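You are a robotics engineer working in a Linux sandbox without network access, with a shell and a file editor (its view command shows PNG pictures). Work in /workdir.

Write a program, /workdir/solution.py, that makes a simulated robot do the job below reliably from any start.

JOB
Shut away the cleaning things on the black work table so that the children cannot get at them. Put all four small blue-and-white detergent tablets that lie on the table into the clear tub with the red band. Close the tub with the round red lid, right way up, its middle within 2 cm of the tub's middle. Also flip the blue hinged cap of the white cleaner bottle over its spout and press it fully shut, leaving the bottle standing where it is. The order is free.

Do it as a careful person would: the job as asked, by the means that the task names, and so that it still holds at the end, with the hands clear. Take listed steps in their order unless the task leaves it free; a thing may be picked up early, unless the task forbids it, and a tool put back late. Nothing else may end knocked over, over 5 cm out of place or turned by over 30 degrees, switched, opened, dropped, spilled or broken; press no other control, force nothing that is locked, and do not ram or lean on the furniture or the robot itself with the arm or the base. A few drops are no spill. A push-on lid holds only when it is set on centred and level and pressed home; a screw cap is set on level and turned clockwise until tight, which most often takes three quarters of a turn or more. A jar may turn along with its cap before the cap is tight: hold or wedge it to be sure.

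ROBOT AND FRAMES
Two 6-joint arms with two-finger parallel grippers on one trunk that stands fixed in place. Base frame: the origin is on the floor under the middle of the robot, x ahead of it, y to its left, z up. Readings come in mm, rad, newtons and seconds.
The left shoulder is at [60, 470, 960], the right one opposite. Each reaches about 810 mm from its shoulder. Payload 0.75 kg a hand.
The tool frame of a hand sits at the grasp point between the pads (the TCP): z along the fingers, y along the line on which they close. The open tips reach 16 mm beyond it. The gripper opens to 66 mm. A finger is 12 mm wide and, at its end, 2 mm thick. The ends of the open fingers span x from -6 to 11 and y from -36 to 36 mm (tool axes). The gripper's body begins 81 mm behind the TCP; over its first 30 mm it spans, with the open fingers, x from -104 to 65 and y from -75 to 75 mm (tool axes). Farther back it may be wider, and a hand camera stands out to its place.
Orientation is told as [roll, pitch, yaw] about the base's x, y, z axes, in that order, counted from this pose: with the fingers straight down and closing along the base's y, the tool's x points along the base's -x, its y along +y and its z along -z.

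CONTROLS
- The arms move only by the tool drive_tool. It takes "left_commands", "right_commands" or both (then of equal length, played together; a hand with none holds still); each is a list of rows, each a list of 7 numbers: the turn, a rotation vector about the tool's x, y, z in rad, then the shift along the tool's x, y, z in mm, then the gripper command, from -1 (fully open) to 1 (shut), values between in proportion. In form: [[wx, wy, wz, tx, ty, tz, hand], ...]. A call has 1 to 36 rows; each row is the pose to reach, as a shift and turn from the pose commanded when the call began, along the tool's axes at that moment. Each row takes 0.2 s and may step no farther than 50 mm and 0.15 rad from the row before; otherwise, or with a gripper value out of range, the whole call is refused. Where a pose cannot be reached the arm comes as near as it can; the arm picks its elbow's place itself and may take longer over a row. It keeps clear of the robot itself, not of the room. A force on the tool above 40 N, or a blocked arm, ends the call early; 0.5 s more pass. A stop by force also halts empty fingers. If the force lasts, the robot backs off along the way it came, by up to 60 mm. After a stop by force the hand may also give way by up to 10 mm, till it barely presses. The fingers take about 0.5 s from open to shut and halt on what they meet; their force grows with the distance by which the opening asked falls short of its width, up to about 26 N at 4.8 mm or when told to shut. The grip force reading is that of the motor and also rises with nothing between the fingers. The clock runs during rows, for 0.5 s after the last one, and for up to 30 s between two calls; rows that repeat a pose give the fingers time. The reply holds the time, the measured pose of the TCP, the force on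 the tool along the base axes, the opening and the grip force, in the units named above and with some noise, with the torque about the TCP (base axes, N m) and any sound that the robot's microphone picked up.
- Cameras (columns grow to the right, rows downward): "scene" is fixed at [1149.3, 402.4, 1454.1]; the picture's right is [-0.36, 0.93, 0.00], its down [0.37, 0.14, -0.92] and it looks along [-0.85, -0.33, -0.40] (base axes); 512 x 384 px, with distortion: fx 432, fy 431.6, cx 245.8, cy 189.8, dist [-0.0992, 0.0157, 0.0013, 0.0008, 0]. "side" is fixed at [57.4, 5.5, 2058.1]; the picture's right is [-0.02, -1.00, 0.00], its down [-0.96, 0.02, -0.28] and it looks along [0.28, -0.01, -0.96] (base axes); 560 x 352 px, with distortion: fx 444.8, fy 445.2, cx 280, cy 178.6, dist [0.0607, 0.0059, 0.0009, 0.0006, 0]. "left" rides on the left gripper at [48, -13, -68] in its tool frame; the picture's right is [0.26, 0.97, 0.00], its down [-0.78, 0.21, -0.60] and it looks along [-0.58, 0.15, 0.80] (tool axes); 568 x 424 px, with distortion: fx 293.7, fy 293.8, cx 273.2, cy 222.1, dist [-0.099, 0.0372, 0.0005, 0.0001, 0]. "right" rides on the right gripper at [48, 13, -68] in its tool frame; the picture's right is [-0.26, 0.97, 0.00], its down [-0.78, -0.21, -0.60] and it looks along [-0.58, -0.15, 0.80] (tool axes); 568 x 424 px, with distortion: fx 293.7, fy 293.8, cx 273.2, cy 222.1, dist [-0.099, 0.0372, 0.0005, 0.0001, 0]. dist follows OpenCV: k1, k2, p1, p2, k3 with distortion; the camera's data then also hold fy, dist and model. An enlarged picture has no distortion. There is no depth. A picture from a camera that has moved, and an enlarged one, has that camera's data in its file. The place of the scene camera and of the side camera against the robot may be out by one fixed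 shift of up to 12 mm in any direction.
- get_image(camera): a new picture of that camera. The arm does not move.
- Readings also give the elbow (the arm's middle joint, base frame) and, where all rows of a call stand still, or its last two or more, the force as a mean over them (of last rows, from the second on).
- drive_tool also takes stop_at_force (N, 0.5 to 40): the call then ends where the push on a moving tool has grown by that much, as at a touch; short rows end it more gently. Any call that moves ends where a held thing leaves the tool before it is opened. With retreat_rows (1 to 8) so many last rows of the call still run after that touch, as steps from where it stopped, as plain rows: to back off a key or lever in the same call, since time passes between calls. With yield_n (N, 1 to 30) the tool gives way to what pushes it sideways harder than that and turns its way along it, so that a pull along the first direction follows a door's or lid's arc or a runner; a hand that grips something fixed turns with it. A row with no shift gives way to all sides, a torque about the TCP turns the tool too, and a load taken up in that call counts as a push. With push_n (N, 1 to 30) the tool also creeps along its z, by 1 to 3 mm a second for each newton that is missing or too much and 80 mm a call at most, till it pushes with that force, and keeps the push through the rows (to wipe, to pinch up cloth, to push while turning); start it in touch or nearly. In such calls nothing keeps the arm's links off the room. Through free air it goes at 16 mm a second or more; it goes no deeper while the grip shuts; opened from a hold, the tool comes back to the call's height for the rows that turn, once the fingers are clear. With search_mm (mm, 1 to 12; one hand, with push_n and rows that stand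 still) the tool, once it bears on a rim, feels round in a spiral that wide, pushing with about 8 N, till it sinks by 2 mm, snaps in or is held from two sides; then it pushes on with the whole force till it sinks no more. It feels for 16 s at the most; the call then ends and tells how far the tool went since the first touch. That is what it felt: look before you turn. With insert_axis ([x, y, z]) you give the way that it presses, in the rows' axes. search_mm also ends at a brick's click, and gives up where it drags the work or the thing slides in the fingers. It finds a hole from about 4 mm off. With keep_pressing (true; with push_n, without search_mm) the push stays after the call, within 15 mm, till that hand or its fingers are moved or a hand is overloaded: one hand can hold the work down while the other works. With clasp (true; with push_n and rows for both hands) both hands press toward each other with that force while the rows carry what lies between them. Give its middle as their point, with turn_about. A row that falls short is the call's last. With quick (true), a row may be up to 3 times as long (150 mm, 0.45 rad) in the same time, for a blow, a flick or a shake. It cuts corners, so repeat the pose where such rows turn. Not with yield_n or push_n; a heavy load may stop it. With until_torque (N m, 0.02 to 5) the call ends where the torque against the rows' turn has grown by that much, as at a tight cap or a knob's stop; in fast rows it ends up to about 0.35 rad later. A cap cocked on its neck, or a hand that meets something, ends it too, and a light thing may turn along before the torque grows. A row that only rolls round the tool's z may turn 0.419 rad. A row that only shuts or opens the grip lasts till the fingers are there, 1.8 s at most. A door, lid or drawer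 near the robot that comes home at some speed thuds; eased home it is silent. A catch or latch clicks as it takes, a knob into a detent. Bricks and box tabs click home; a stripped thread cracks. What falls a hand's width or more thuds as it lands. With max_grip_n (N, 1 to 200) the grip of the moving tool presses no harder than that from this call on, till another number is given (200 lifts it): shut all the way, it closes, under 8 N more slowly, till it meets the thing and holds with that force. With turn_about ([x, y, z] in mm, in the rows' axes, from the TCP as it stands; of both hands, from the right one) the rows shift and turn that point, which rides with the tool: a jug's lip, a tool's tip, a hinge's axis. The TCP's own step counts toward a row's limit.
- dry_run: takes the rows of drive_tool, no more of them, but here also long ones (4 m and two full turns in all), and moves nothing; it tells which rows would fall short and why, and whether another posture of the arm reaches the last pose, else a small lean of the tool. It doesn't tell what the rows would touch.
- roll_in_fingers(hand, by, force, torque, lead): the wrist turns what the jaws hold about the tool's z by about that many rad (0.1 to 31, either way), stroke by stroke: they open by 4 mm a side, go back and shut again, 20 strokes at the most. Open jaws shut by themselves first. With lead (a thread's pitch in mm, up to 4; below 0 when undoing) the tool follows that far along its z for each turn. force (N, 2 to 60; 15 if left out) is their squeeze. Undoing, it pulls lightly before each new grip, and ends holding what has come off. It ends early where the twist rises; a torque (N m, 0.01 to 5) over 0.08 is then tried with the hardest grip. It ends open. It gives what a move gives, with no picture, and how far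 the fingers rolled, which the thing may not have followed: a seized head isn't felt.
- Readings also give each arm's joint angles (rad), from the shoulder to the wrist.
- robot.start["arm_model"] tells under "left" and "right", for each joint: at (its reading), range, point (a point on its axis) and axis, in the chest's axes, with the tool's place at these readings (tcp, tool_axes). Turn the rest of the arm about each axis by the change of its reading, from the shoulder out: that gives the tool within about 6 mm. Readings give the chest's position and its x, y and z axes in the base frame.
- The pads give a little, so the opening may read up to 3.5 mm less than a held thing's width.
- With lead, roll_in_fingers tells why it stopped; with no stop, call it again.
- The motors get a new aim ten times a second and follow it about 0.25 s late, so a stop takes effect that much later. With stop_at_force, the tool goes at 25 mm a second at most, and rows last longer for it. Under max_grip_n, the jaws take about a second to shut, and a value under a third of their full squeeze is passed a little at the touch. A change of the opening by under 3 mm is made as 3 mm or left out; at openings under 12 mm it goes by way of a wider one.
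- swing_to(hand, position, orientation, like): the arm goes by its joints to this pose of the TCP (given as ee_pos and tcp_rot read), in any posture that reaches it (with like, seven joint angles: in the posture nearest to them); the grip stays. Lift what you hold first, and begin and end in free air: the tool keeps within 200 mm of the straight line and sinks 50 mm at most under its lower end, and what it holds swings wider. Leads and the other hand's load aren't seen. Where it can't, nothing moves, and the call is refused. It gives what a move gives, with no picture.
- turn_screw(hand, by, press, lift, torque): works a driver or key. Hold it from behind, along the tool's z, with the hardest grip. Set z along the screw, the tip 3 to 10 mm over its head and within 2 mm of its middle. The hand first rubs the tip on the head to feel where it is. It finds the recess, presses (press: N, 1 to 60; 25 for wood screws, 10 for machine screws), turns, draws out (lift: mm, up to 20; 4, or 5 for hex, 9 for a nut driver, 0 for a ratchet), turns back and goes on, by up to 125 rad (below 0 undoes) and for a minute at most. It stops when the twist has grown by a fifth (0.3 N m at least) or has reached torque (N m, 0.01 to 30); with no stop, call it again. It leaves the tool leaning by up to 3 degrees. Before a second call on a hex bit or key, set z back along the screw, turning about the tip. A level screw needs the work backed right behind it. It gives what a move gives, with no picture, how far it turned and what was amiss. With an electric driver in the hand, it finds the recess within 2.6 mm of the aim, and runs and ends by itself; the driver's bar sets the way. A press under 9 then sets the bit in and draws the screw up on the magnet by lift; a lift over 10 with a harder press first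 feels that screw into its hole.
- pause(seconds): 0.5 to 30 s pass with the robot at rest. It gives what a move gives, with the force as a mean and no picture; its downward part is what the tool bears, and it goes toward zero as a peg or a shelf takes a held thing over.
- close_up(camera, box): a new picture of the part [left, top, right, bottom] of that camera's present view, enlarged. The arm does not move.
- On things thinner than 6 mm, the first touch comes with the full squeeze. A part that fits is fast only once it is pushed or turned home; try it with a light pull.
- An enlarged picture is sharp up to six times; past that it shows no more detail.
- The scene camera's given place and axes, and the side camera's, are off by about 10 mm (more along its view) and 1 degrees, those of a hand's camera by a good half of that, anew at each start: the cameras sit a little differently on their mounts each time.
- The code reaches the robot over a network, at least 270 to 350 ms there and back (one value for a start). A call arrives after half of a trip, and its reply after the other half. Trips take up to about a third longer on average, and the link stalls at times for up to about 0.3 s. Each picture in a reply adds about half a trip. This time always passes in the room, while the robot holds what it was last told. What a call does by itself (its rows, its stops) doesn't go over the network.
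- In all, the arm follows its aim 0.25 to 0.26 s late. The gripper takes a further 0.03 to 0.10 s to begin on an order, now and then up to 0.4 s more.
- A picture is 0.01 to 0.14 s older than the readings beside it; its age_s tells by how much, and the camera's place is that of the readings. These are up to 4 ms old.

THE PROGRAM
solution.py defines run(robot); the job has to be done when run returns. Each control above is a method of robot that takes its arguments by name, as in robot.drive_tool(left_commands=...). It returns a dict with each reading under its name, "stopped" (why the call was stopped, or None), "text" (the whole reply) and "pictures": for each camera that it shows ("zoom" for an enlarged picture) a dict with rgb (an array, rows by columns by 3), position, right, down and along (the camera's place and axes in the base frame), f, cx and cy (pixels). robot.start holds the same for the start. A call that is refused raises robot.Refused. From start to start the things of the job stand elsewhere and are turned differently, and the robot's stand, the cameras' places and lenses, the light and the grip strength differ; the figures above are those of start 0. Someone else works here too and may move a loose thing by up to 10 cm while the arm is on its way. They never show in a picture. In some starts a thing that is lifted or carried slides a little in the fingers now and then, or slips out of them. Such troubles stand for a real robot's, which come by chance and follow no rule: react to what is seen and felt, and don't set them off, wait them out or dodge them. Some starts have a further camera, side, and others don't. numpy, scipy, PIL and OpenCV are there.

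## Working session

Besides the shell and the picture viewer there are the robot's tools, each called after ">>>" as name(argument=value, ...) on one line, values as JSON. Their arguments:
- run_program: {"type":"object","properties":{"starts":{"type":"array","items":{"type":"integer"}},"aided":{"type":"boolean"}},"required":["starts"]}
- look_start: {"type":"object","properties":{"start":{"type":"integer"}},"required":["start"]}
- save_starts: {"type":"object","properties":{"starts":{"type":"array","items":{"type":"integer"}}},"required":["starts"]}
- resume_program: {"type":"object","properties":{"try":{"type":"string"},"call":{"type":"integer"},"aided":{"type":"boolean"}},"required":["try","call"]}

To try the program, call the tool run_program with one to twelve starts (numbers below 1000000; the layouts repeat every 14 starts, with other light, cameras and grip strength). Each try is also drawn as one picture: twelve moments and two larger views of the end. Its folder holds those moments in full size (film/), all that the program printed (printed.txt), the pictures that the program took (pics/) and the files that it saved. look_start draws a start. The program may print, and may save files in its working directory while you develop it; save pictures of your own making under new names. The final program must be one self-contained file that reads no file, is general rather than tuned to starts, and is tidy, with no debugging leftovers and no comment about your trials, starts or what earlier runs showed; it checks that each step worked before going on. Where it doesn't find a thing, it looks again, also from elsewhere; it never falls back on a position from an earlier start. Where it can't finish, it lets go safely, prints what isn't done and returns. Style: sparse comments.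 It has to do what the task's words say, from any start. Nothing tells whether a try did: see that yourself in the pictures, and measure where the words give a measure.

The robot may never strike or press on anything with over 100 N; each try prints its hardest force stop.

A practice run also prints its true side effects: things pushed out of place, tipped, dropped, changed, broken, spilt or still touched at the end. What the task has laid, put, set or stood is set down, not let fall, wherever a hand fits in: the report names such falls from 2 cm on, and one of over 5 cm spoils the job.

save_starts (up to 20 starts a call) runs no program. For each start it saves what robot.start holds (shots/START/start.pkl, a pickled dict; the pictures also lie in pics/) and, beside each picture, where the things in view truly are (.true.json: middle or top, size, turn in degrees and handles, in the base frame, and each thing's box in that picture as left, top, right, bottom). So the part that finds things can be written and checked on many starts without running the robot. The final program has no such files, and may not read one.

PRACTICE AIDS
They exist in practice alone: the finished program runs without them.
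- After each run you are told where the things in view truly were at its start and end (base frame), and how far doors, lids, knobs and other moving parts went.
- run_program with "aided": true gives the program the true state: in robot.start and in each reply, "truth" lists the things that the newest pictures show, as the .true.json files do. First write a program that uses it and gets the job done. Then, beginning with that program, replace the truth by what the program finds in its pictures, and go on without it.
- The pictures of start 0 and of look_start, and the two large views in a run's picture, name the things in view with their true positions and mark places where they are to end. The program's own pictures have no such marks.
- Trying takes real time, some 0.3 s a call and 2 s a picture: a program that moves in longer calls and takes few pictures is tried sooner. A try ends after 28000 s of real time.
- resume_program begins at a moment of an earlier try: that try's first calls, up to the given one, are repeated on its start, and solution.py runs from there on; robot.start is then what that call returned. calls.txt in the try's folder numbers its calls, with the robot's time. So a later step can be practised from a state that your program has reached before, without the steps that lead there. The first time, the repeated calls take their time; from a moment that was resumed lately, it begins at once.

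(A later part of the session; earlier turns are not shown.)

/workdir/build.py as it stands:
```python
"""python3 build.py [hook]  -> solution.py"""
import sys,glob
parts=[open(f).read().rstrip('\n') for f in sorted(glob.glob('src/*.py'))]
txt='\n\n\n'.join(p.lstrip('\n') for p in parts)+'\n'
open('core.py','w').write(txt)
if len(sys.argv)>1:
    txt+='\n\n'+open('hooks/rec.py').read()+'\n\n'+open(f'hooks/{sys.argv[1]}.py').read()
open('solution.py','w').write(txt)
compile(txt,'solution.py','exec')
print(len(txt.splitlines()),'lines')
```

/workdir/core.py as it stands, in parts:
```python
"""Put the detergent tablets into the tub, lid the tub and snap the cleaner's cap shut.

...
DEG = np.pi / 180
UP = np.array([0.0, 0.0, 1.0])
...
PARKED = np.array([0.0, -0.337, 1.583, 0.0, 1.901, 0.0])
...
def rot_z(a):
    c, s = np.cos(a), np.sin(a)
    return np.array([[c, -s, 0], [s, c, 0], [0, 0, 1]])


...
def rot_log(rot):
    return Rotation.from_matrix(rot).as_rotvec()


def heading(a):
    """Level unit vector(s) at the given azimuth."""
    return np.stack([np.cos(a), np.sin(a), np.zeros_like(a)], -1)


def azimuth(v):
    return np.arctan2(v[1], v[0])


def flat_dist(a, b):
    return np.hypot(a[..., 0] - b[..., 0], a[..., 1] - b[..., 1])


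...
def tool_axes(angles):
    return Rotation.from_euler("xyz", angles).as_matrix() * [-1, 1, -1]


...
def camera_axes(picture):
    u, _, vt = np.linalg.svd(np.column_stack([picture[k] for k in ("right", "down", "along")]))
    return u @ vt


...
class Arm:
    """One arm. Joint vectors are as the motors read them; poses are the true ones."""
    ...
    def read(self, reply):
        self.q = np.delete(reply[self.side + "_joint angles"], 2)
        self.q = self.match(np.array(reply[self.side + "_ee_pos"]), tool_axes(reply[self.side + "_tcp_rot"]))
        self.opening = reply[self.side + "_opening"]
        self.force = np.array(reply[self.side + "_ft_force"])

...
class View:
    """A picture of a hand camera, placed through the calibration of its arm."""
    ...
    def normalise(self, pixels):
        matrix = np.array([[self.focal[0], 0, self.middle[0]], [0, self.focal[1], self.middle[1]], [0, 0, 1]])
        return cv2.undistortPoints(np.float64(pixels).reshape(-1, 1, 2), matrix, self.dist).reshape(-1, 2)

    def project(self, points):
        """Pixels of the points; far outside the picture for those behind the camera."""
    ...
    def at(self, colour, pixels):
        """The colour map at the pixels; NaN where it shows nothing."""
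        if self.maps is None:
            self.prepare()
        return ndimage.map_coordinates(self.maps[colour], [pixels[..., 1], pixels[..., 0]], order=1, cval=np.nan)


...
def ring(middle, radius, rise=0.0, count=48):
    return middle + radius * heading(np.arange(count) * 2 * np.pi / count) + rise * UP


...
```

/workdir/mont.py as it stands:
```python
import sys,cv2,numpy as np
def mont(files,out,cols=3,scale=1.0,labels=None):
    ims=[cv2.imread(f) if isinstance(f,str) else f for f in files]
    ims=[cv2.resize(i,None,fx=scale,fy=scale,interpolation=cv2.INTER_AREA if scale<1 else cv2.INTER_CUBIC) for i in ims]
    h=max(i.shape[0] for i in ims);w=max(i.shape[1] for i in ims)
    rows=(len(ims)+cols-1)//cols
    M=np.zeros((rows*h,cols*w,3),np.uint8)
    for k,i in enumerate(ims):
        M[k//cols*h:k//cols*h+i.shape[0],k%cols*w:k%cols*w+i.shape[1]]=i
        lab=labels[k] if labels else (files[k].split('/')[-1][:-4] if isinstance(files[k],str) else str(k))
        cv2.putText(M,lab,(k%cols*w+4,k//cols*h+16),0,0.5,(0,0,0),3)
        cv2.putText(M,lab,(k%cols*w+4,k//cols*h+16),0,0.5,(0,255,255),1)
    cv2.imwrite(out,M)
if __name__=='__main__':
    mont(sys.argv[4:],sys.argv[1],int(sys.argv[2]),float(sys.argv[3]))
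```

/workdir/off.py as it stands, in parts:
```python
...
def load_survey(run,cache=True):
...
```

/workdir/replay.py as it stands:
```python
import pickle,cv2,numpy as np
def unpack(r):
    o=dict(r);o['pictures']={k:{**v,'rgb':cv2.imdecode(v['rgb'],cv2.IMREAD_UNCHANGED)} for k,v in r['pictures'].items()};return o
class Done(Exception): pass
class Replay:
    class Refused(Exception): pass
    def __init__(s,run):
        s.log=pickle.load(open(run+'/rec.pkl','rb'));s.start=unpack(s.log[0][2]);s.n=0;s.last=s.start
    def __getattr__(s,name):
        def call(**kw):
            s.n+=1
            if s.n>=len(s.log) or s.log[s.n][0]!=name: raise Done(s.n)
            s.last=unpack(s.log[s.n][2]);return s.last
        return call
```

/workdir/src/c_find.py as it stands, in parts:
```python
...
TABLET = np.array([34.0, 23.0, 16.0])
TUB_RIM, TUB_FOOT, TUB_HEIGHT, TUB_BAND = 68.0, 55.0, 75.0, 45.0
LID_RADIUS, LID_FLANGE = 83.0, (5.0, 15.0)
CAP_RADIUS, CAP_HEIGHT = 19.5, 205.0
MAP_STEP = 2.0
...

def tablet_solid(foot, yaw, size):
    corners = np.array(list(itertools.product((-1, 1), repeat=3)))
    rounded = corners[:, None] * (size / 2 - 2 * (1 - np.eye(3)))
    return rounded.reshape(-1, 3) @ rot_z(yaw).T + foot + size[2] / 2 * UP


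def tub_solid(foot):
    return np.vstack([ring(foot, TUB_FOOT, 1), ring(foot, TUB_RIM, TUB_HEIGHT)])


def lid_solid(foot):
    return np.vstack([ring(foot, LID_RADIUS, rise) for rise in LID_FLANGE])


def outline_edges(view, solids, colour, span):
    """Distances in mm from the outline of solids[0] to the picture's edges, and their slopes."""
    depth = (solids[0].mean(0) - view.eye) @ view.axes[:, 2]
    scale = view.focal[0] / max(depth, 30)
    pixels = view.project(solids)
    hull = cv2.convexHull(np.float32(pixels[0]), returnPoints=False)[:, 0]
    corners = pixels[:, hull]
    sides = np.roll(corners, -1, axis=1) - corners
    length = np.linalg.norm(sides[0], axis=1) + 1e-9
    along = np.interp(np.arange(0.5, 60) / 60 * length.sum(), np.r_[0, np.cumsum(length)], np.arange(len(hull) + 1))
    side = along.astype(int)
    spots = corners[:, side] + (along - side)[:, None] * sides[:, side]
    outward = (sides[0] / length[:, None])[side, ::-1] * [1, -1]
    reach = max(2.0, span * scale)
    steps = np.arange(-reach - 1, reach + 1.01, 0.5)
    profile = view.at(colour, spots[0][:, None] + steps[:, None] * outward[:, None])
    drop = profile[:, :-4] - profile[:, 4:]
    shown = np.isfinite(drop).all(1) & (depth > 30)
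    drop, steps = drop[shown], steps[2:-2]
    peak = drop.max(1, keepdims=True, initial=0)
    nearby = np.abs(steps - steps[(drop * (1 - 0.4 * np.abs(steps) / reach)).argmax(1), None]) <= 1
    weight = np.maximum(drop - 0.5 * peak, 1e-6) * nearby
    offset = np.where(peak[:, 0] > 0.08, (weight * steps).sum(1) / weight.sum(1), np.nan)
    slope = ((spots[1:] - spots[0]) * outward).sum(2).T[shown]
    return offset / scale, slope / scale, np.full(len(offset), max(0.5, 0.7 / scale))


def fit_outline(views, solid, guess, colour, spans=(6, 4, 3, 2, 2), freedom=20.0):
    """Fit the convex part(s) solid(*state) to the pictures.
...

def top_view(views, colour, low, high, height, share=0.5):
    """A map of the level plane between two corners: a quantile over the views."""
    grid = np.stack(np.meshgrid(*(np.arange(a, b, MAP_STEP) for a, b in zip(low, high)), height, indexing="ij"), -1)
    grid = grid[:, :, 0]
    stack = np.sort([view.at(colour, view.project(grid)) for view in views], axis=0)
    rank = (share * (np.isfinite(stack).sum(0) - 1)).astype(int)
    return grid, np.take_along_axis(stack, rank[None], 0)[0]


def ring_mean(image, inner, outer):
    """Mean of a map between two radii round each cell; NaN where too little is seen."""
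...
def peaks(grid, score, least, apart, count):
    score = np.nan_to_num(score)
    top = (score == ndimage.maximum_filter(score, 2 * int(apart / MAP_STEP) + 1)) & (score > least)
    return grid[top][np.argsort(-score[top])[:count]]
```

View /workdir/v/a.png

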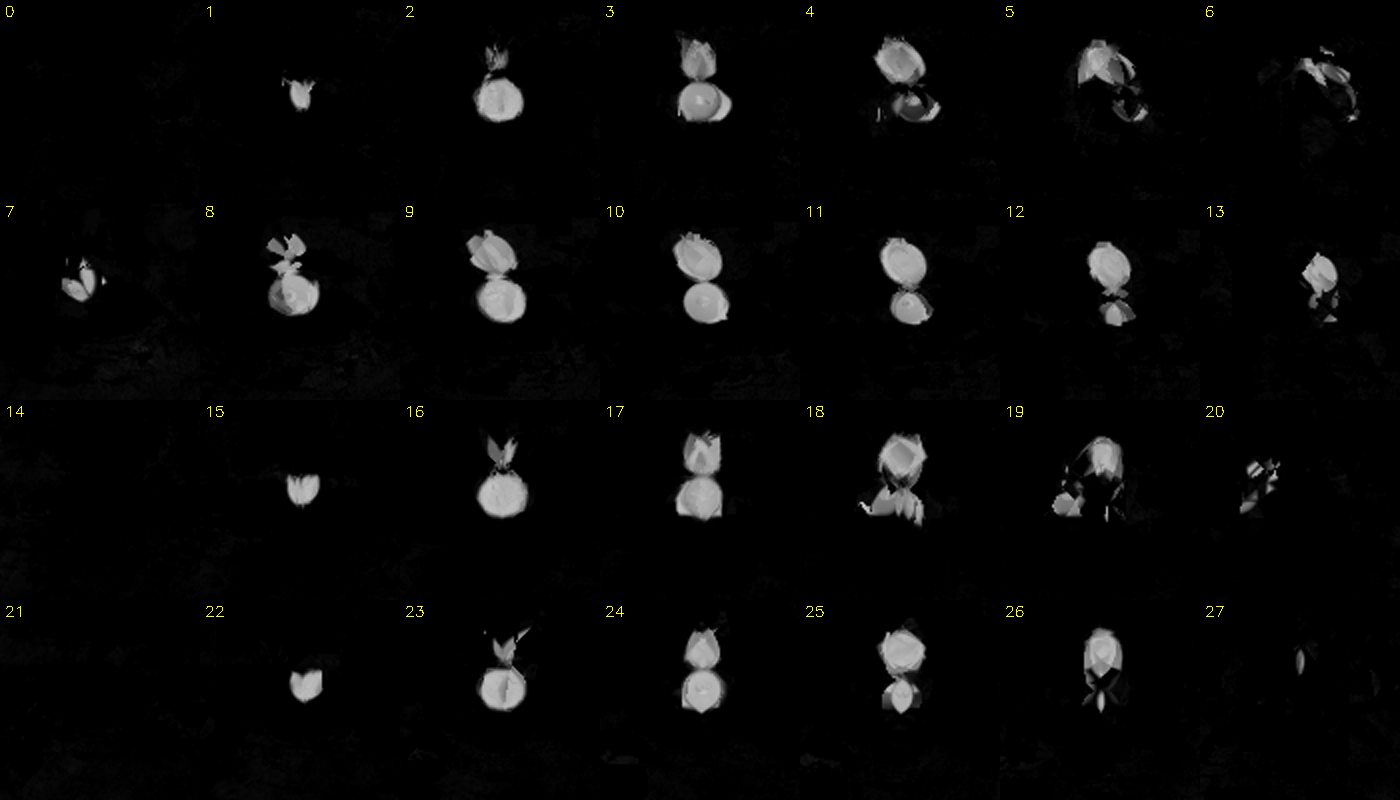

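```bash
cd /workdir && python3 - <<'EOF'
s=open('src/c_find.py').read()
s=s.replace("68.0, 55.0, 75.0, 45.0","68.0, 59.5, 75.0, 56.0").replace("83.0, (5.0, 15.0)","83.0, (5.0, 16.0)")
s=s.replace('''def tablet_solid(foot, yaw, size):
    corners = np.array(list(itertools.product((-1, 1), repeat=3)))
    rounded = corners[:, None] * (size / 2 - 2 * (1 - np.eye(3)))
    return rounded.reshape(-1, 3) @ rot_z(yaw).T + foot + size[2] / 2 * UP
''','''def tablet_solid(foot, yaw, size):
    """The well-lit part of a tablet: all but its lowest 4 mm."""
    corners = np.array(list(itertools.product((-1, 1), repeat=3)))
    rounded = corners[:, None] * (size / 2 - 1.5 * UP - 2 * (1 - np.eye(3)))
    return rounded.reshape(-1, 3) @ rot_z(yaw).T + foot + (size[2] / 2 + 2) * UP
''')
s=s.replace('''def top_view(views, colour, low, high, height, share=0.5):
    """A map of the level plane between two corners: a quantile over the views."""
    grid = np.stack(np.meshgrid(*(np.arange(a, b, MAP_STEP) for a, b in zip(low, high)), height, indexing="ij"), -1)
    grid = grid[:, :, 0]
    stack = np.sort([view.at(colour, view.project(grid)) for view in views], axis=0)
    rank = (share * (np.isfinite(stack).sum(0) - 1)).astype(int)
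    return grid, np.take_along_axis(stack, rank[None], 0)[0]
''','''def quantile(layers, share):
    """A quantile across the layers, leaving out what they don't show."""
    stack = np.sort(layers, axis=0)
    rank = (share * (np.isfinite(stack).sum(0) - 1)).astype(int)
    return np.take_along_axis(stack, rank[None], 0)[0]


def colour_at(views, colour, points, share=0.5):
    return quantile([view.at(colour, view.project(points)) for view in views], share)


def level_grid(area, height, step=MAP_STEP):
    xs, ys = (np.arange(low, high, step) for low, high in zip(*area))
    return np.stack(np.meshgrid(xs, ys, height, indexing="ij"), -1)[:, :, 0]


def area_round(spot, radius):
    return spot[:2] - radius, spot[:2] + radius
''')
s+='''

def find_tablets(views, area, level):
    """Tablets that lie at this level: (foot, yaw of the long side, size) of each."""
    grid = level_grid(area, level + 12)
    white = colour_at(views, "white", grid, 0.3)
    rim = np.array([(12, 7, 0), (12, -7, 0), (-12, 7, 0), (-12, -7, 0), (14, 0, 0), (-14, 0, 0)])
    yaws = np.arange(0, np.pi, 10 * DEG)
    turned = np.array([np.vstack([rim, rim[:4] * [0.4, 2.1, 1]]) @ rot_z(yaw).T for yaw in yaws])
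    tablets = []
    for spot in peaks(grid, ring_mean(white, 0, 10) - ring_mean(white, 22, 28), 0.15, 16, 16):
        probe = np.nan_to_num(colour_at(views, "white", spot + turned, 0.3))
        yaw = yaws[(probe[:, :6].mean(1) - probe[:, 6:].mean(1)).argmax()]
        fits = [(*fit_outline(views, lambda x, y, arc: tablet_solid(np.array([x, y, level]), arc / 20, size),
                              (*spot[:2], 20 * yaw), "white", (5, 3, 2)), size)
                for size in (TABLET, TABLET[[0, 2, 1]])]
        (x, y, arc), support, seen, size = max(fits, key=lambda fit: fit[1])
        foot = np.array([x, y, level])
        top = foot + size[2] * UP + np.vstack([0.4 * rim, 0.8 * rim]) @ rot_z(arc / 20).T
        red, bright = (np.nan_to_num(colour_at(views, colour, top)).mean() for colour in ("red", "white"))
        DEBUG.append((foot, support, seen, red, bright, size))
        if support > 0.6 and seen > 0.6 and red < -0.02 and bright > 0.45:
            if all(flat_dist(foot, other[0]) > 14 for other in tablets):
                tablets.append((foot, arc / 20, size))
    return tablets


def find_tub(views, area, level):
    """The middle of the tub's foot, or None."""
    grid = level_grid(area, level, 2 * MAP_STEP)
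    bands = []
    for view in views:
        facing = np.arctan2(*(view.eye - grid)[..., 1::-1].transpose(2, 0, 1))
        wall = grid + (TUB_RIM - 3) * heading(facing + np.linspace(-1, 1, 5)[:, None, None])
        band, below, within = (view.at("red", view.project(points)) for points in (
            wall + TUB_BAND * UP, 0.9 * wall + 0.1 * grid, 0.2 * wall + 0.8 * grid + TUB_HEIGHT * UP))
        bright = view.at("white", view.project(grid + 40 * UP))
        bands.append(np.minimum((band - np.abs(below) - np.abs(within)).mean(0), bright))
    best, foot = 0.5, None
    for spot in peaks(grid, quantile(bands, 0.7), 0.05, 8, 4):
        place, support, seen = fit_outline(views, lambda x, y: tub_solid(np.array([x, y, level])), spot[:2],
                                           "white", (14, 8, 4, 2))
        DEBUG.append((place, support, seen))
        if support > best and seen > 0.5:
            best, foot = support, np.r_[place, level]
    return foot


def find_lid(views, area, level):
    """The middle of the underside of the lid if it lies at this level, or None."""
    grid = level_grid(area, level + 14)
    red = colour_at(views, "red", grid)
    best, foot = 0.6, None
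    for spot in peaks(grid, ring_mean(red, 55, 80) - ring_mean(red, 87, 100), 0.15, 40, 4):
        place, support, seen = fit_outline(views, lambda x, y: lid_solid(np.array([x, y, level])), spot[:2],
                                           "red", (10, 5, 3, 2))
        DEBUG.append((place, support, seen))
        if support > best and seen > 0.45:
            best, foot = support, np.r_[place, level]
    return foot


def find_edge(views, points, level):
    """The table's near edge: a point on it and its level normal, pointing onto the table."""
    on_top = points[np.abs(points[:, 2] - level) < 1.5]
    nearest = np.percentile(on_top[:, 0], 2)
    grid = level_grid(((nearest - 120, -250), (nearest + 25, 450)), level, 1.0)[:, ::5]
    shades = np.array([view.at("white", view.project(grid)) for view in views])
    step = np.abs(np.log((shades[:, 4:] + 0.1) / (shades[:, :-4] + 0.1)))
    step, grid = np.minimum(np.nan_to_num(quantile(step, 0.5)), 0.3), grid[2:-2]
    rows, columns = np.indices(step.shape)
    slants = np.tan(np.arange(-6, 6.01, 0.1) * DEG)
    middle = grid[0, :, 1].mean()
    score = np.array([ndimage.map_coordinates(step, [rows + slant * (grid[..., 1] - middle), columns], order=1).mean(1)
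                      for slant in slants])
    best, row = np.unravel_index(score.argmax(), score.shape)
    DEBUG.append((nearest, score[best]))
    return np.array([grid[row, 0, 0], middle, level]), heading(-np.arctan(slants[best]))
DEBUG = []
'''
open('src/c_find.py','w').write(s)
EOF
python3 build.py survey
cat > t.py <<'EOF'
from off import *
def T(truth,n): return [t for t in truth if t['name']==n]
AREA=(np.array([150,-480.]),np.array([780,600.]))
for s in map(int,sys.argv[1:]):
    arms,views,z,pts,truth=load_survey(f'sv/{s}');t0=time.time()
    DEBUG.clear();tb=find_tablets(views,AREA,z);tt=np.array([t['centre'] for t in T(truth,'detergent tablet')])
    good=[(round(d[1],2),round(d[3],2),round(d[4],2),int(d[5][2])) for d in DEBUG if flat_dist(tt,d[0]).min()<18];bad=max([(round(d[1],2),round(d[3],2),round(d[4],2)) for d in DEBUG if flat_dist(tt,d[0]).min()>=18])
    f=lambda x:str(x).replace('np.float64','').replace('np.float32','').replace(' ','').replace('(','').replace(')',' ')
    t1=time.time();DEBUG.clear();tub=find_tub(views,AREA,z);a=sorted([round(float(d[1]),2) for d in DEBUG])
    t2=time.time();DEBUG.clear();lid=find_lid(views,AREA,z);b=sorted([round(float(d[1]),2) for d in DEBUG])
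    DEBUG.clear();e,n=find_edge(views,pts,z);sc=DEBUG[0][1];k=sc.argmax();sc2=np.r_[sc[:k-6],sc[k+6:]].max()
    sh=tub-T(truth,'detergent tub')[0]['centre'];bx=T(truth,'cream cleaner flip lid')[0]['centre'][0]-40
    print(s,len(tb),np.array(good)[:,:3].min(0),np.array(good)[:,1].max(),[g[3] for g in good],'bad',np.array(bad),'tub',a,sh[:2].round(),'lid',b,'edge',(e[0]-sh[0]-bx).round(1),(azimuth(n)/DEG).round(1),(DEBUG[0][0]-e[0]).round(),sc.max().round(2),sc2.round(2),'t',np.diff([t0,t1,t2,time.time()]).round(1))
EOF
python3 t.py {0..13}
```

```text
660 lines
0 4 [ 0.82 -0.05  0.91] -0.019999999552965164 [16, 16, 16, 16] bad [0.58 0.04 0.81] tub [0.1, 0.23, 0.24, 0.73] [-1. -1.] lid [0.22, 0.35, 0.98] edge -218.4 -0.3 15.0 0.22 0.12 t [1.9 1.1 0.4]
1 4 [ 0.94 -0.17  0.99] -0.14000000059604645 [16, 16, 16, 16] bad [ 0.63 -0.01  0.89] tub [0.07, 0.18, 0.19, 0.8] [-1. -5.] lid [0.23, 0.31, 0.87] edge -216.7 -0.7 14.0 0.28 0.12 t [1.8 1.  0.4]
2 4 [ 0.87 -0.09  0.91] -0.029999999329447746 [16, 16, 16, 16] bad [0.62 0.03 0.8 ] tub [0.08, 0.11, 0.28, 0.79] [ 4. -2.] lid [0.28, 0.29, 0.95] edge -218.7 0.0 28.0 0.14 0.1 t [1.8 1.  0.4]
3 4 [ 0.84 -0.2   0.93] -0.17000000178813934 [16, 16, 16, 16] bad [0.62 0.02 0.89] tub [0.16, 0.18, 0.22, 0.78] [0. 9.] lid [0.24, 0.36, 0.96] edge -217.1 0.6 22.0 0.16 0.08 t [1.9 1.  0.4]
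4 4 [ 0.76 -0.14  0.91] -0.07999999821186066 [16, 16, 16, 16] bad [0.56 0.01 0.96] tub [0.07, 0.12, 0.22, 0.81] [ 5. -3.] lid [0.3, 0.3, 0.94] edge -217.6 -0.2 16.0 0.14 0.1 t [1.8 1.1 0.4]
5 3 [ 0.7  -0.05  0.94] -0.019999999552965164 [16, 16, 16, 16] bad [0.62 0.03 0.93] tub [0.05, 0.15, 0.21, 0.76] [ 3. -1.] lid [0.28, 0.29, 0.89] edge -217.9 -0.5 22.0 0.14 0.11 t [1.8 1.  0.4]
6 4 [ 0.68 -0.16  0.94] -0.10000000149011612 [16, 16, 16, 16] bad [0.62 0.03 0.94] tub [0.11, 0.15, 0.21, 0.81] [  4. -11.] lid [0.25, 0.32, 0.96] edge -219.5 -0.9 22.0 0.21 0.13 t [1.8 1.  0.4]
7 4 [ 0.82 -0.13  0.91] -0.07999999821186066 [16, 16, 16, 16] bad [0.68 0.05 0.7 ] tub [0.08, 0.22, 0.25, 0.81] [ 5. -4.] lid [0.22, 0.32, 0.93] edge -219.4 -0.9 22.0 0.2 0.12 t [1.9 1.2 0.4]
8 4 [ 0.91 -0.13  0.96] -0.07999999821186066 [16, 16, 16, 16] bad [0.64 0.02 0.94] tub [0.14, 0.18, 0.22, 0.81] [-1. -2.] lid [0.26, 0.33, 0.93] edge -218.0 -0.8 24.0 0.21 0.11 t [1.9 1.1 0.4]
9 4 [ 0.89 -0.1   0.91] -0.07000000029802322 [16, 16, 16, 16] bad [0.62 0.04 0.69] tub [0.16, 0.17, 0.23, 0.81] [5. 8.] lid [0.25, 0.29, 0.96] edge -218.5 0.6 17.0 0.22 0.11 t [1.9 1.1 0.4]
10 4 [ 0.86 -0.17  0.92] -0.15000000596046448 [16, 16, 16, 16] bad [0.68 0.02 0.83] tub [0.2, 0.21, 0.21, 0.78] [5. 2.] lid [0.24, 0.36, 0.97] edge -218.1 0.0 34.0 0.22 0.11 t [1.9 1.2 0.4]
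11 4 [ 0.87 -0.11  0.92] -0.07000000029802322 [16, 16, 16, 16] bad [0.63 0.03 0.92] tub [0.03, 0.08, 0.25, 0.78] [10. -4.] lid [0.28, 0.28, 0.93] edge -219.3 -0.3 16.0 0.14 0.11 t [1.9 1.1 0.4]
12 3 [ 0.68 -0.04  0.86] -0.019999999552965164 [16, 16, 16, 16] bad [0.63 0.04 0.82] tub [0.14, 0.18, 0.2, 0.81] [ 6. -5.] lid [0.25, 0.32, 0.99] edge -218.2 -0.8 16.0 0.19 0.11 t [1.9 1.1 0.4]
13 4 [ 0.68 -0.2   0.94] -0.07000000029802322 [16, 16, 16, 16] bad [0.61 0.01 0.88] tub [0.17, 0.2, 0.27, 0.79] [-2. -5.] lid [0.22, 0.34, 0.91] edge -217.8 -1.1 19.0 0.2 0.11 t [1.9 1.  0.4]
```

```bash
cd /workdir && cat > t.py <<'EOF'
from off import *
from mont import mont
def T(truth,n): return [t for t in truth if t['name']==n]
AREA=(np.array([150,-480.]),np.array([780,600.]));ims=[];lab=[]
for s in map(int,sys.argv[1:]):
    arms,views,z,pts,truth=load_survey(f'sv/{s}')
    DEBUG.clear();tb=find_tablets(views,AREA,z);tt=np.array([t['centre'] for t in T(truth,'detergent tablet')])
    good=sorted([d for d in DEBUG if flat_dist(tt,d[0]).min()<18],key=lambda d:-d[3])[:2];bad=sorted([d for d in DEBUG if flat_dist(tt,d[0]).min()>=18],key=lambda d:-d[1])[:2]
    for d in good+bad:
        vs=sorted([v for v in views if np.isfinite(v.at('white',v.project(ring(d[0],30)))).all()],key=lambda v:np.linalg.norm(v.eye-d[0]))
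        for v in (vs[0],vs[len(vs)//2],vs[-1]):
            u=v.project(d[0]+[0,0,8]);ims.append(cv2.getRectSubPix(v.rgb,(50,50),tuple(u))[...,::-1]);lab.append(f'{s} {d[1]:.2f} {d[3]:.2f}')
mont(ims,'v/a.png',12,3,lab)
EOF
python3 t.py 0 5 12 7 13 6
```

```text
(no output)
```

View /workdir/v/a.png

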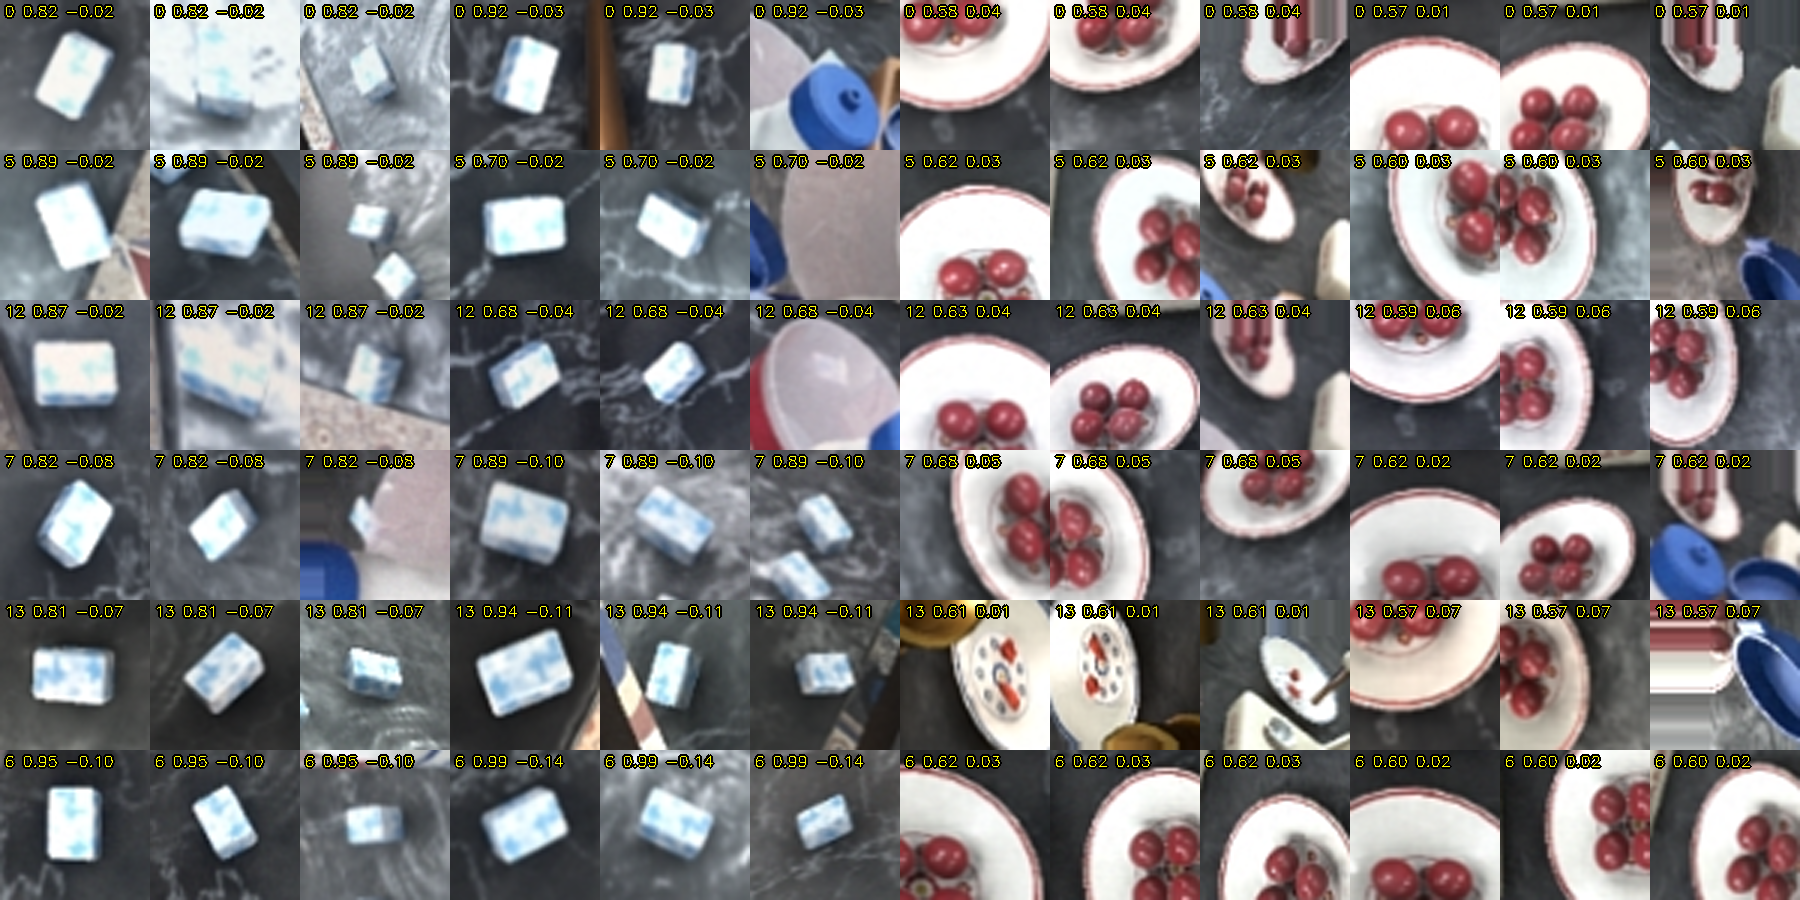

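```bash
cd /workdir && python3 - <<'EOF'
s=open('src/c_find.py').read()
s=s.replace('''    corners = np.array(list(itertools.product((-1, 1), repeat=3)))
    rounded = corners[:, None] * (size / 2 - 1.5 * UP - 2 * (1 - np.eye(3)))
    return rounded.reshape(-1, 3) @ rot_z(yaw).T + foot + (size[2] / 2 + 2) * UP
''','''    corners = np.array(list(itertools.product((-0.5, 0.5), repeat=3))) * (size - [0.5, 0.5, 4])
    return corners @ rot_z(yaw).T + foot + (size[2] / 2 + 2) * UP
''')
a=s.index("        top = foot + size[2] * UP + np.vstack");b=s.index("    return tablets")
s=s[:a]+'''        border = np.clip(ring(0, 30), -size / 2, size / 2)
        top, around = (foot + size[2] * UP + offsets @ rot_z(arc / 20).T
                       for offsets in (0.6 * border, border + ring(0, 9, -size[2] / 2)))
        bright = np.nan_to_num(colour_at(views, "white", top)).mean()
        tint = np.nan_to_num(colour_at(views, "red", top)).mean()
        bare = (colour_at(views, "white", around, 0.3) < 0.75 * bright) & (colour_at(views, "red", around) < 0.15)
        DEBUG.append((foot, support, seen, tint, bare.mean(), size))
        if support > 0.5 and seen > 0.6 and tint < 0.04 and bare.mean() > 0.62 and support + bare.mean() > 1.35:
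            if all(flat_dist(foot, other[0]) > 14 for other in tablets):
                tablets.append((foot, arc / 20, size))
'''+s[b:]
open('src/c_find.py','w').write(s)
EOF
python3 build.py survey
cat > t.py <<'EOF'
from off import *
def T(truth,n): return [t for t in truth if t['name']==n]
AREA=(np.array([150,-480.]),np.array([780,600.]))
for s in map(int,sys.argv[1:]):
    arms,views,z,pts,truth=load_survey(f'sv/{s}');t0=time.time()
    DEBUG.clear();tb=find_tablets(views,AREA,z);tt=np.array([t['centre'] for t in T(truth,'detergent tablet')])
    good=np.array([(d[1],d[4],d[3]) for d in DEBUG if flat_dist(tt,d[0]).min()<18]);bad=np.array([(d[1],d[4],d[3],*d[0][:2]) for d in DEBUG if flat_dist(tt,d[0]).min()>=18])
    # pairs of near views
    miss=fp=n=0;er=[]
    rng=np.random.default_rng(0)
    for f,yaw,size in tb:
        vs=[v for v in views if np.isfinite(v.at('white',v.project(ring(f,30)))).all() and np.linalg.norm(v.eye-f)<520]
        for k in range(3):
            sub=[vs[i] for i in rng.permutation(len(vs))[:2]];r=find_tablets(sub,area_round(f,150),z);n+=1
            d=[flat_dist(x[0],f) for x in r];miss+=min(d+[99])>5;fp+=sum(flat_dist(tt,x[0]).min()>18 for x in r);er.append(min(d+[99]))
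    print(s,len(tb),good.min(0)[:2],good[:,2].max().round(2),'bad',bad[bad[:,:2].sum(1).argmax()],'pairs miss',miss,'fp',fp,'of',n,np.round(max(e for e in er if e<5),1))
EOF
python3 t.py {0..13}
```

```text
663 lines
0 4 [0.8 1. ] -0.01 bad [   0.53    0.75    0.04  634.33 -351.79] pairs miss 0 fp 2 of 12 1.0
1 4 [0.95 1.  ] -0.1 bad [  0.46   0.81  -0.01 719.73 309.99] pairs miss 0 fp 1 of 12 0.8
2 4 [0.87 1.  ] -0.01 bad [   0.59    0.73    0.04  587.83 -303.59] pairs miss 0 fp 1 of 12 0.5
3 4 [0.83 1.  ] -0.13 bad [  0.61   0.69   0.03 682.51 380.44] pairs miss 0 fp 3 of 12 1.0
4 4 [0.77 1.  ] -0.05 bad [   0.52    0.75    0.04  586.99 -353.36] pairs miss 0 fp 0 of 12 0.7
5 4 [0.71 1.  ] -0.0 bad [  0.54   0.71   0.04 526.97 382.16] pairs miss 0 fp 1 of 12 0.9
6 4 [0.68 1.  ] -0.06 bad [  0.55   0.69   0.02 612.87 389.05] pairs miss 0 fp 0 of 12 0.8
7 4 [0.82 1.  ] -0.05 bad [  0.64   0.65   0.06 579.28 479.53] pairs miss 0 fp 0 of 12 1.3
8 4 [0.92 1.  ] -0.06 bad [  0.61   0.71   0.02 635.46 359.81] pairs miss 0 fp 0 of 12 0.7
9 4 [0.9 1. ] -0.05 bad [  0.59   0.67   0.04 570.32 389.89] pairs miss 0 fp 1 of 12 0.8
10 4 [0.86 1.  ] -0.11 bad [  0.62   0.71   0.03 573.57 385.05] pairs miss 0 fp 0 of 12 0.7
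11 4 [0.9 1. ] -0.05 bad [   0.56    0.73    0.04  591.88 -304.79] pairs miss 0 fp 2 of 12 1.2
12 4 [0.69 1.  ] -0.01 bad [   0.51    0.71    0.04  688.07 -357.07] pairs miss 0 fp 0 of 12 1.2
13 4 [0.68 1.  ] -0.04 bad [  0.56   0.65   0.02 640.84 367.09] pairs miss 0 fp 0 of 12 0.8
```

```bash
cd /workdir && cat > t.py <<'EOF'
from off import *
from an2 import grav
OLD=np.array([
    (-0.24, -0.10, 1.19, 1.04, 1.93, 1.04), (0.09, 0.14, 0.97, 1.07, 1.63, 2.44),
    (0.19, 0.21, 0.66, 0.71, 1.90, 2.34), (-0.06, 0.04, 0.87, 0.38, 1.67, 2.87),
    (1.23, 0.24, 0.73, -0.24, 1.57, 2.78), (0.74, -0.19, 1.24, 0.17, 1.18, 2.00),
    (1.26, -0.84, 1.78, -0.23, 1.18, 2.13), (0.89, 0.21, 0.88, -0.85, 2.00, -1.23),
    (1.33, -0.23, 1.52, -1.09, 1.94, -2.38), (-0.21, -0.88, 1.43, 0.13, 1.78, -2.15)])
for s in map(int,sys.argv[1:]):
    R=Replay(f'sv/{s}');ims=[i for i,l in enumerate(R.log) if l[0]=='get_image'];arms=[Arm(R,x) for x in('left','right')]
    for i in range(20):
        a=arms[i//10];a.read(R.log[ims[i]-1][2]);v=View(a,unpack(R.log[ims[i]][2])['pictures'][a.side])
        d=OLD[i%10]-(OLD[i%10-1] if i%10 else PARKED)
        if i%10 not in(6,9):print(i,'lag',(OLD[i%10]-a.q)/DEG,'creep',(v.q-a.q)/DEG,'dir',(d/DEG).round().astype(int))
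EOF
python3 t.py 3 7
```

```text
0 lag [ 0.08  0.31 -0.36  0.17 -0.09  0.19] creep [ 0.03 -0.33  0.55 -0.04 -0.15 -0.24] dir [-14  14 -23  60   2  60]
1 lag [ 0.15  0.47 -0.6   0.49 -0.37  0.23] creep [ 0.22 -0.2   0.19 -0.13 -0.27  0.03] dir [ 19  14 -13   2 -17  80]
2 lag [-0.11  0.36 -0.21  0.22  0.06 -0.47] creep [ 0.32 -0.12  0.12 -0.22 -0.19  0.09] dir [  6   4 -18 -21  15  -6]
3 lag [ 0.06 -1.29 -0.12 -0.32 -0.08  0.71] creep [ 0.49 -0.09  0.09 -0.35 -0.22  0.31] dir [-14 -10  12 -19 -13  30]
4 lag [-0.54 -0.88  0.59  0.9  -0.91 -0.14] creep [ 0.27  0.28 -0.28 -0.21 -0.04  0.18] dir [ 74  11  -8 -36  -6  -5]
5 lag [-1.09 -1.59  0.85  1.54 -0.7  -0.77] creep [ 0.37 -0.12  0.32 -0.27 -0.32  0.28] dir [-28 -25  29  23 -22 -45]
7 lag [-0.59  0.05 -0.16  0.51 -0.01  0.2 ] creep [-0.06  0.58 -1.   -0.19  0.2  -0.45] dir [ -21   60  -52  -36   47 -193]
8 lag [-0.48 -1.18  0.07  0.1  -0.59 -0.44] creep [ 0.04  0.48 -0.28 -0.1  -0.05  0.15] dir [ 25 -25  37 -14  -3 -66]
10 lag [-0.    0.35 -0.47  0.33  0.41  0.14] creep [ 0.19  0.22 -0.42  0.01  0.07  0.21] dir [-14  14 -23  60   2  60]
11 lag [ 0.1  -0.46  0.83  0.38 -0.49 -0.22] creep [ 0.02  0.34 -0.49  0.12 -0.    0.05] dir [ 19  14 -13   2 -17  80]
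12 lag [ 0.21 -0.92  1.65 -0.06 -0.56 -0.37] creep [ 0.1   0.49 -0.78 -0.03  0.14  0.25] dir [  6   4 -18 -21  15  -6]
13 lag [-0.33 -1.7   0.55 -0.02 -0.36  0.29] creep [-0.06  0.22 -0.2   0.17 -0.15 -0.  ] dir [-14 -10  12 -19 -13  30]
14 lag [-0.41 -0.4   0.24  0.86 -0.77 -0.1 ] creep [-0.12  0.27 -0.48  0.07  0.03 -0.14] dir [ 74  11  -8 -36  -6  -5]
15 lag [-1.03 -1.65  0.59  1.39 -0.01 -0.8 ] creep [-0.1   0.27 -0.41  0.23  0.2  -0.19] dir [-28 -25  29  23 -22 -45]
17 lag [-0.44  0.16 -0.07  0.45 -0.09  0.06] creep [-0.16 -0.01 -0.09 -0.14 -0.06 -0.2 ] dir [ -21   60  -52  -36   47 -193]
18 lag [-0.25 -1.4   0.43  0.42 -0.46 -0.24] creep [-0.3  -0.08 -0.08 -0.05 -0.25 -0.26] dir [ 25 -25  37 -14  -3 -66]
0 lag [-0.06  0.25 -0.04  0.44 -0.01  0.18] creep [-0.13  0.3  -0.51  0.16  0.22  0.19] dir [-14  14 -23  60   2  60]
1 lag [ 0.22  0.24 -0.31  0.52 -0.58  0.21] creep [-0.33  0.43 -0.58  0.22  0.34  0.03] dir [ 19  14 -13   2 -17  80]
2 lag [-0.08  0.53 -0.79  0.54  0.61 -0.23] creep [-0.26  0.72 -1.2   0.26  0.6   0.15] dir [  6   4 -18 -21  15  -6]
3 lag [ 0.15 -1.54  0.98 -0.09 -0.67  0.31] creep [-0.45  0.42 -0.58  0.35  0.32 -0.22] dir [-14 -10  12 -19 -13  30]
4 lag [-0.16 -0.28 -0.18  0.65 -0.41  0.  ] creep [-0.3  -0.07 -0.06  0.24  0.03 -0.2 ] dir [ 74  11  -8 -36  -6  -5]
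5 lag [-0.66 -1.57  0.94  1.26 -0.72 -0.57] creep [-0.3   0.18 -0.45  0.31  0.41 -0.25] dir [-28 -25  29  23 -22 -45]
7 lag [-0.43 -0.11 -0.02  0.29 -0.03 -0.06] creep [-0.09 -0.64  0.92  0.19 -0.36  0.24] dir [ -21   60  -52  -36   47 -193]
8 lag [-0.33 -1.36  0.33  0.08 -0.59 -0.46] creep [-0.19 -0.23  0.04  0.02 -0.07 -0.19] dir [ 25 -25  37 -14  -3 -66]
10 lag [ 0.03  0.21 -0.09  0.14  0.    0.11] creep [ 0.03 -0.24  0.29 -0.11 -0.15 -0.06] dir [-14  14 -23  60   2  60]
11 lag [-0.08  0.07  0.04  0.53 -0.4  -0.02] creep [ 0.2  -0.18  0.08 -0.21 -0.14  0.12] dir [ 19  14 -13   2 -17  80]
12 lag [-0.04 -0.3   0.93  0.24 -0.43 -0.63] creep [ 0.2  -0.36  0.52 -0.22 -0.25 -0.07] dir [  6   4 -18 -21  15  -6]
13 lag [ 0.05 -1.61  0.82 -0.25 -0.52  0.16] creep [ 0.28 -0.12  0.01 -0.31  0.07  0.27] dir [-14 -10  12 -19 -13  30]
14 lag [-0.51 -0.72  0.51  0.9  -0.71 -0.22] creep [ 0.23  0.09 -0.05 -0.22  0.07  0.18] dir [ 74  11  -8 -36  -6  -5]
15 lag [-1.15 -0.93 -0.48  1.68  0.22 -0.77] creep [ 0.23 -0.03  0.11 -0.35 -0.1   0.23] dir [-28 -25  29  23 -22 -45]
17 lag [-0.55 -0.13 -0.12  0.19 -0.01 -0.15] creep [ 0.03  0.32 -0.54 -0.05  0.24 -0.18] dir [ -21   60  -52  -36   47 -193]
18 lag [-0.51 -1.31  0.01  0.46 -0.54 -0.4 ] creep [ 0.09  0.21 -0.17  0.01  0.16  0.02] dir [ 25 -25  37 -14  -3 -66]
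```

```bash
cd /workdir && cat > t.py <<'EOF'
from off import *
for s in map(int,sys.argv[1:]):
    R=Replay(f'sv/{s}');ims=[i for i,l in enumerate(R.log) if l[0]=='get_image']
    for k,side in enumerate(('left','right')):
        L=[(R.start,R.start['pictures'][side])]+[(R.log[i-1][2],R.log[i][2]['pictures'][side]) for i in ims[10*k:10*k+10]]
        T=np.array([tool_axes(r[side+'_tcp_rot']) for r,p in L]);d=np.array([p['position']-np.array(r[side+'_ee_pos']) for r,p in L]);C=np.array([camera_axes(p) for r,p in L])
        m=np.einsum('nji,nj->ni',T,d)
        A=np.concatenate([T,np.broadcast_to(np.eye(3),T.shape)],2).reshape(-1,6);x=np.linalg.lstsq(A,d.ravel(),rcond=None)[0]
        M=T.transpose(0,2,1)@C
        print(s,side,'start',m[0],'mean',m[1:].mean(0),'sd',m[1:].std(0),'fit',x,'res',(A@x-d.ravel()).std().round(2),'rot sd',(rot_log(M@M[0].T)[1:]/DEG).std(0),(rot_log(M@M[0].T)[1:]/DEG).mean(0))
print({k:v for k,v in R.log[ims[0]][2].items() if k not in('pictures','truth')}, {k:v for k,v in R.log[ims[0]][2]['pictures']['left'].items() if k!='rgb'})
EOF
python3 t.py 0 3 7 11
```

```text
0 left start [ 48.87 -11.9  -67.46] mean [ 47.09 -12.41 -68.31] sd [0.71 1.03 0.3 ] fit [ 47.67 -12.71 -67.99  -1.12   0.73  -0.59] res 0.14 rot sd [0.05 0.07 0.04] [ 0.    0.08 -0.  ]
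0 right start [ 48.12  12.63 -67.94] mean [ 47.67  12.39 -68.45] sd [0.37 0.45 0.22] fit [ 47.58  12.59 -67.89  -0.73  -0.17   0.28] res 0.15 rot sd [0.05 0.04 0.02] [-0.07  0.07 -0.02]
3 left start [ 47.05 -14.03 -67.54] mean [ 47.73 -12.32 -67.09] sd [0.65 0.49 0.5 ] fit [ 47.62 -12.58 -67.98   0.35  -1.2   -0.51] res 0.14 rot sd [0.05 0.04 0.07] [0.06 0.06 0.04]
3 right start [ 46.77  12.27 -68.39] mean [ 47.58  12.96 -67.93] sd [0.36 0.6  0.24] fit [ 47.35  12.61 -67.76   0.59  -0.24   0.51] res 0.18 rot sd [0.06 0.06 0.05] [ 0.05  0.09 -0.01]
7 left start [ 46.79 -11.27 -67.3 ] mean [ 46.86 -12.89 -67.72] sd [0.77 0.58 0.79] fit [ 47.37 -12.45 -67.78   0.6    1.18  -0.37] res 0.2 rot sd [0.09 0.16 0.06] [-0.09 -0.05 -0.02]
7 right start [ 47.71  13.46 -68.19] mean [ 47.89  12.4  -68.08] sd [0.52 0.4  0.42] fit [ 47.43  12.64 -67.81  -0.39   0.69   0.52] res 0.14 rot sd [0.04 0.06 0.04] [-0.07 -0.08 -0.02]
11 left start [ 48.44 -13.96 -67.69] mean [ 47.58 -12.02 -67.53] sd [0.89 0.6  0.65] fit [ 47.59 -12.67 -67.96  -0.8   -1.1   -0.54] res 0.15 rot sd [0.08 0.08 0.04] [ 0.05 -0.02  0.04]
11 right start [ 47.08  12.   -68.44] mean [ 47.53  12.87 -68.3 ] sd [0.51 0.3  0.32] fit [ 47.49  12.58 -67.96   0.25  -0.64   0.35] res 0.14 rot sd [0.05 0.05 0.04] [ 0.04 -0.01  0.01]
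{'stopped': None, 'text': 'taken', 'taken': ''} {'position': array([ 331.7,  406.1, 1358.9]), 'right': array([-0.85,  0.24, -0.47]), 'down': array([ 0.35,  0.92, -0.18]), 'along': array([ 0.39, -0.32, -0.86]), 'f': 293.7, 'cx': 273.2, 'cy': 222.1, 'fy': 293.8, 'dist': array([-0.1 ,  0.04,  0.  ,  0.  ,  0.  ]), 'model': 'radial', 'age_s': 0.04}
```

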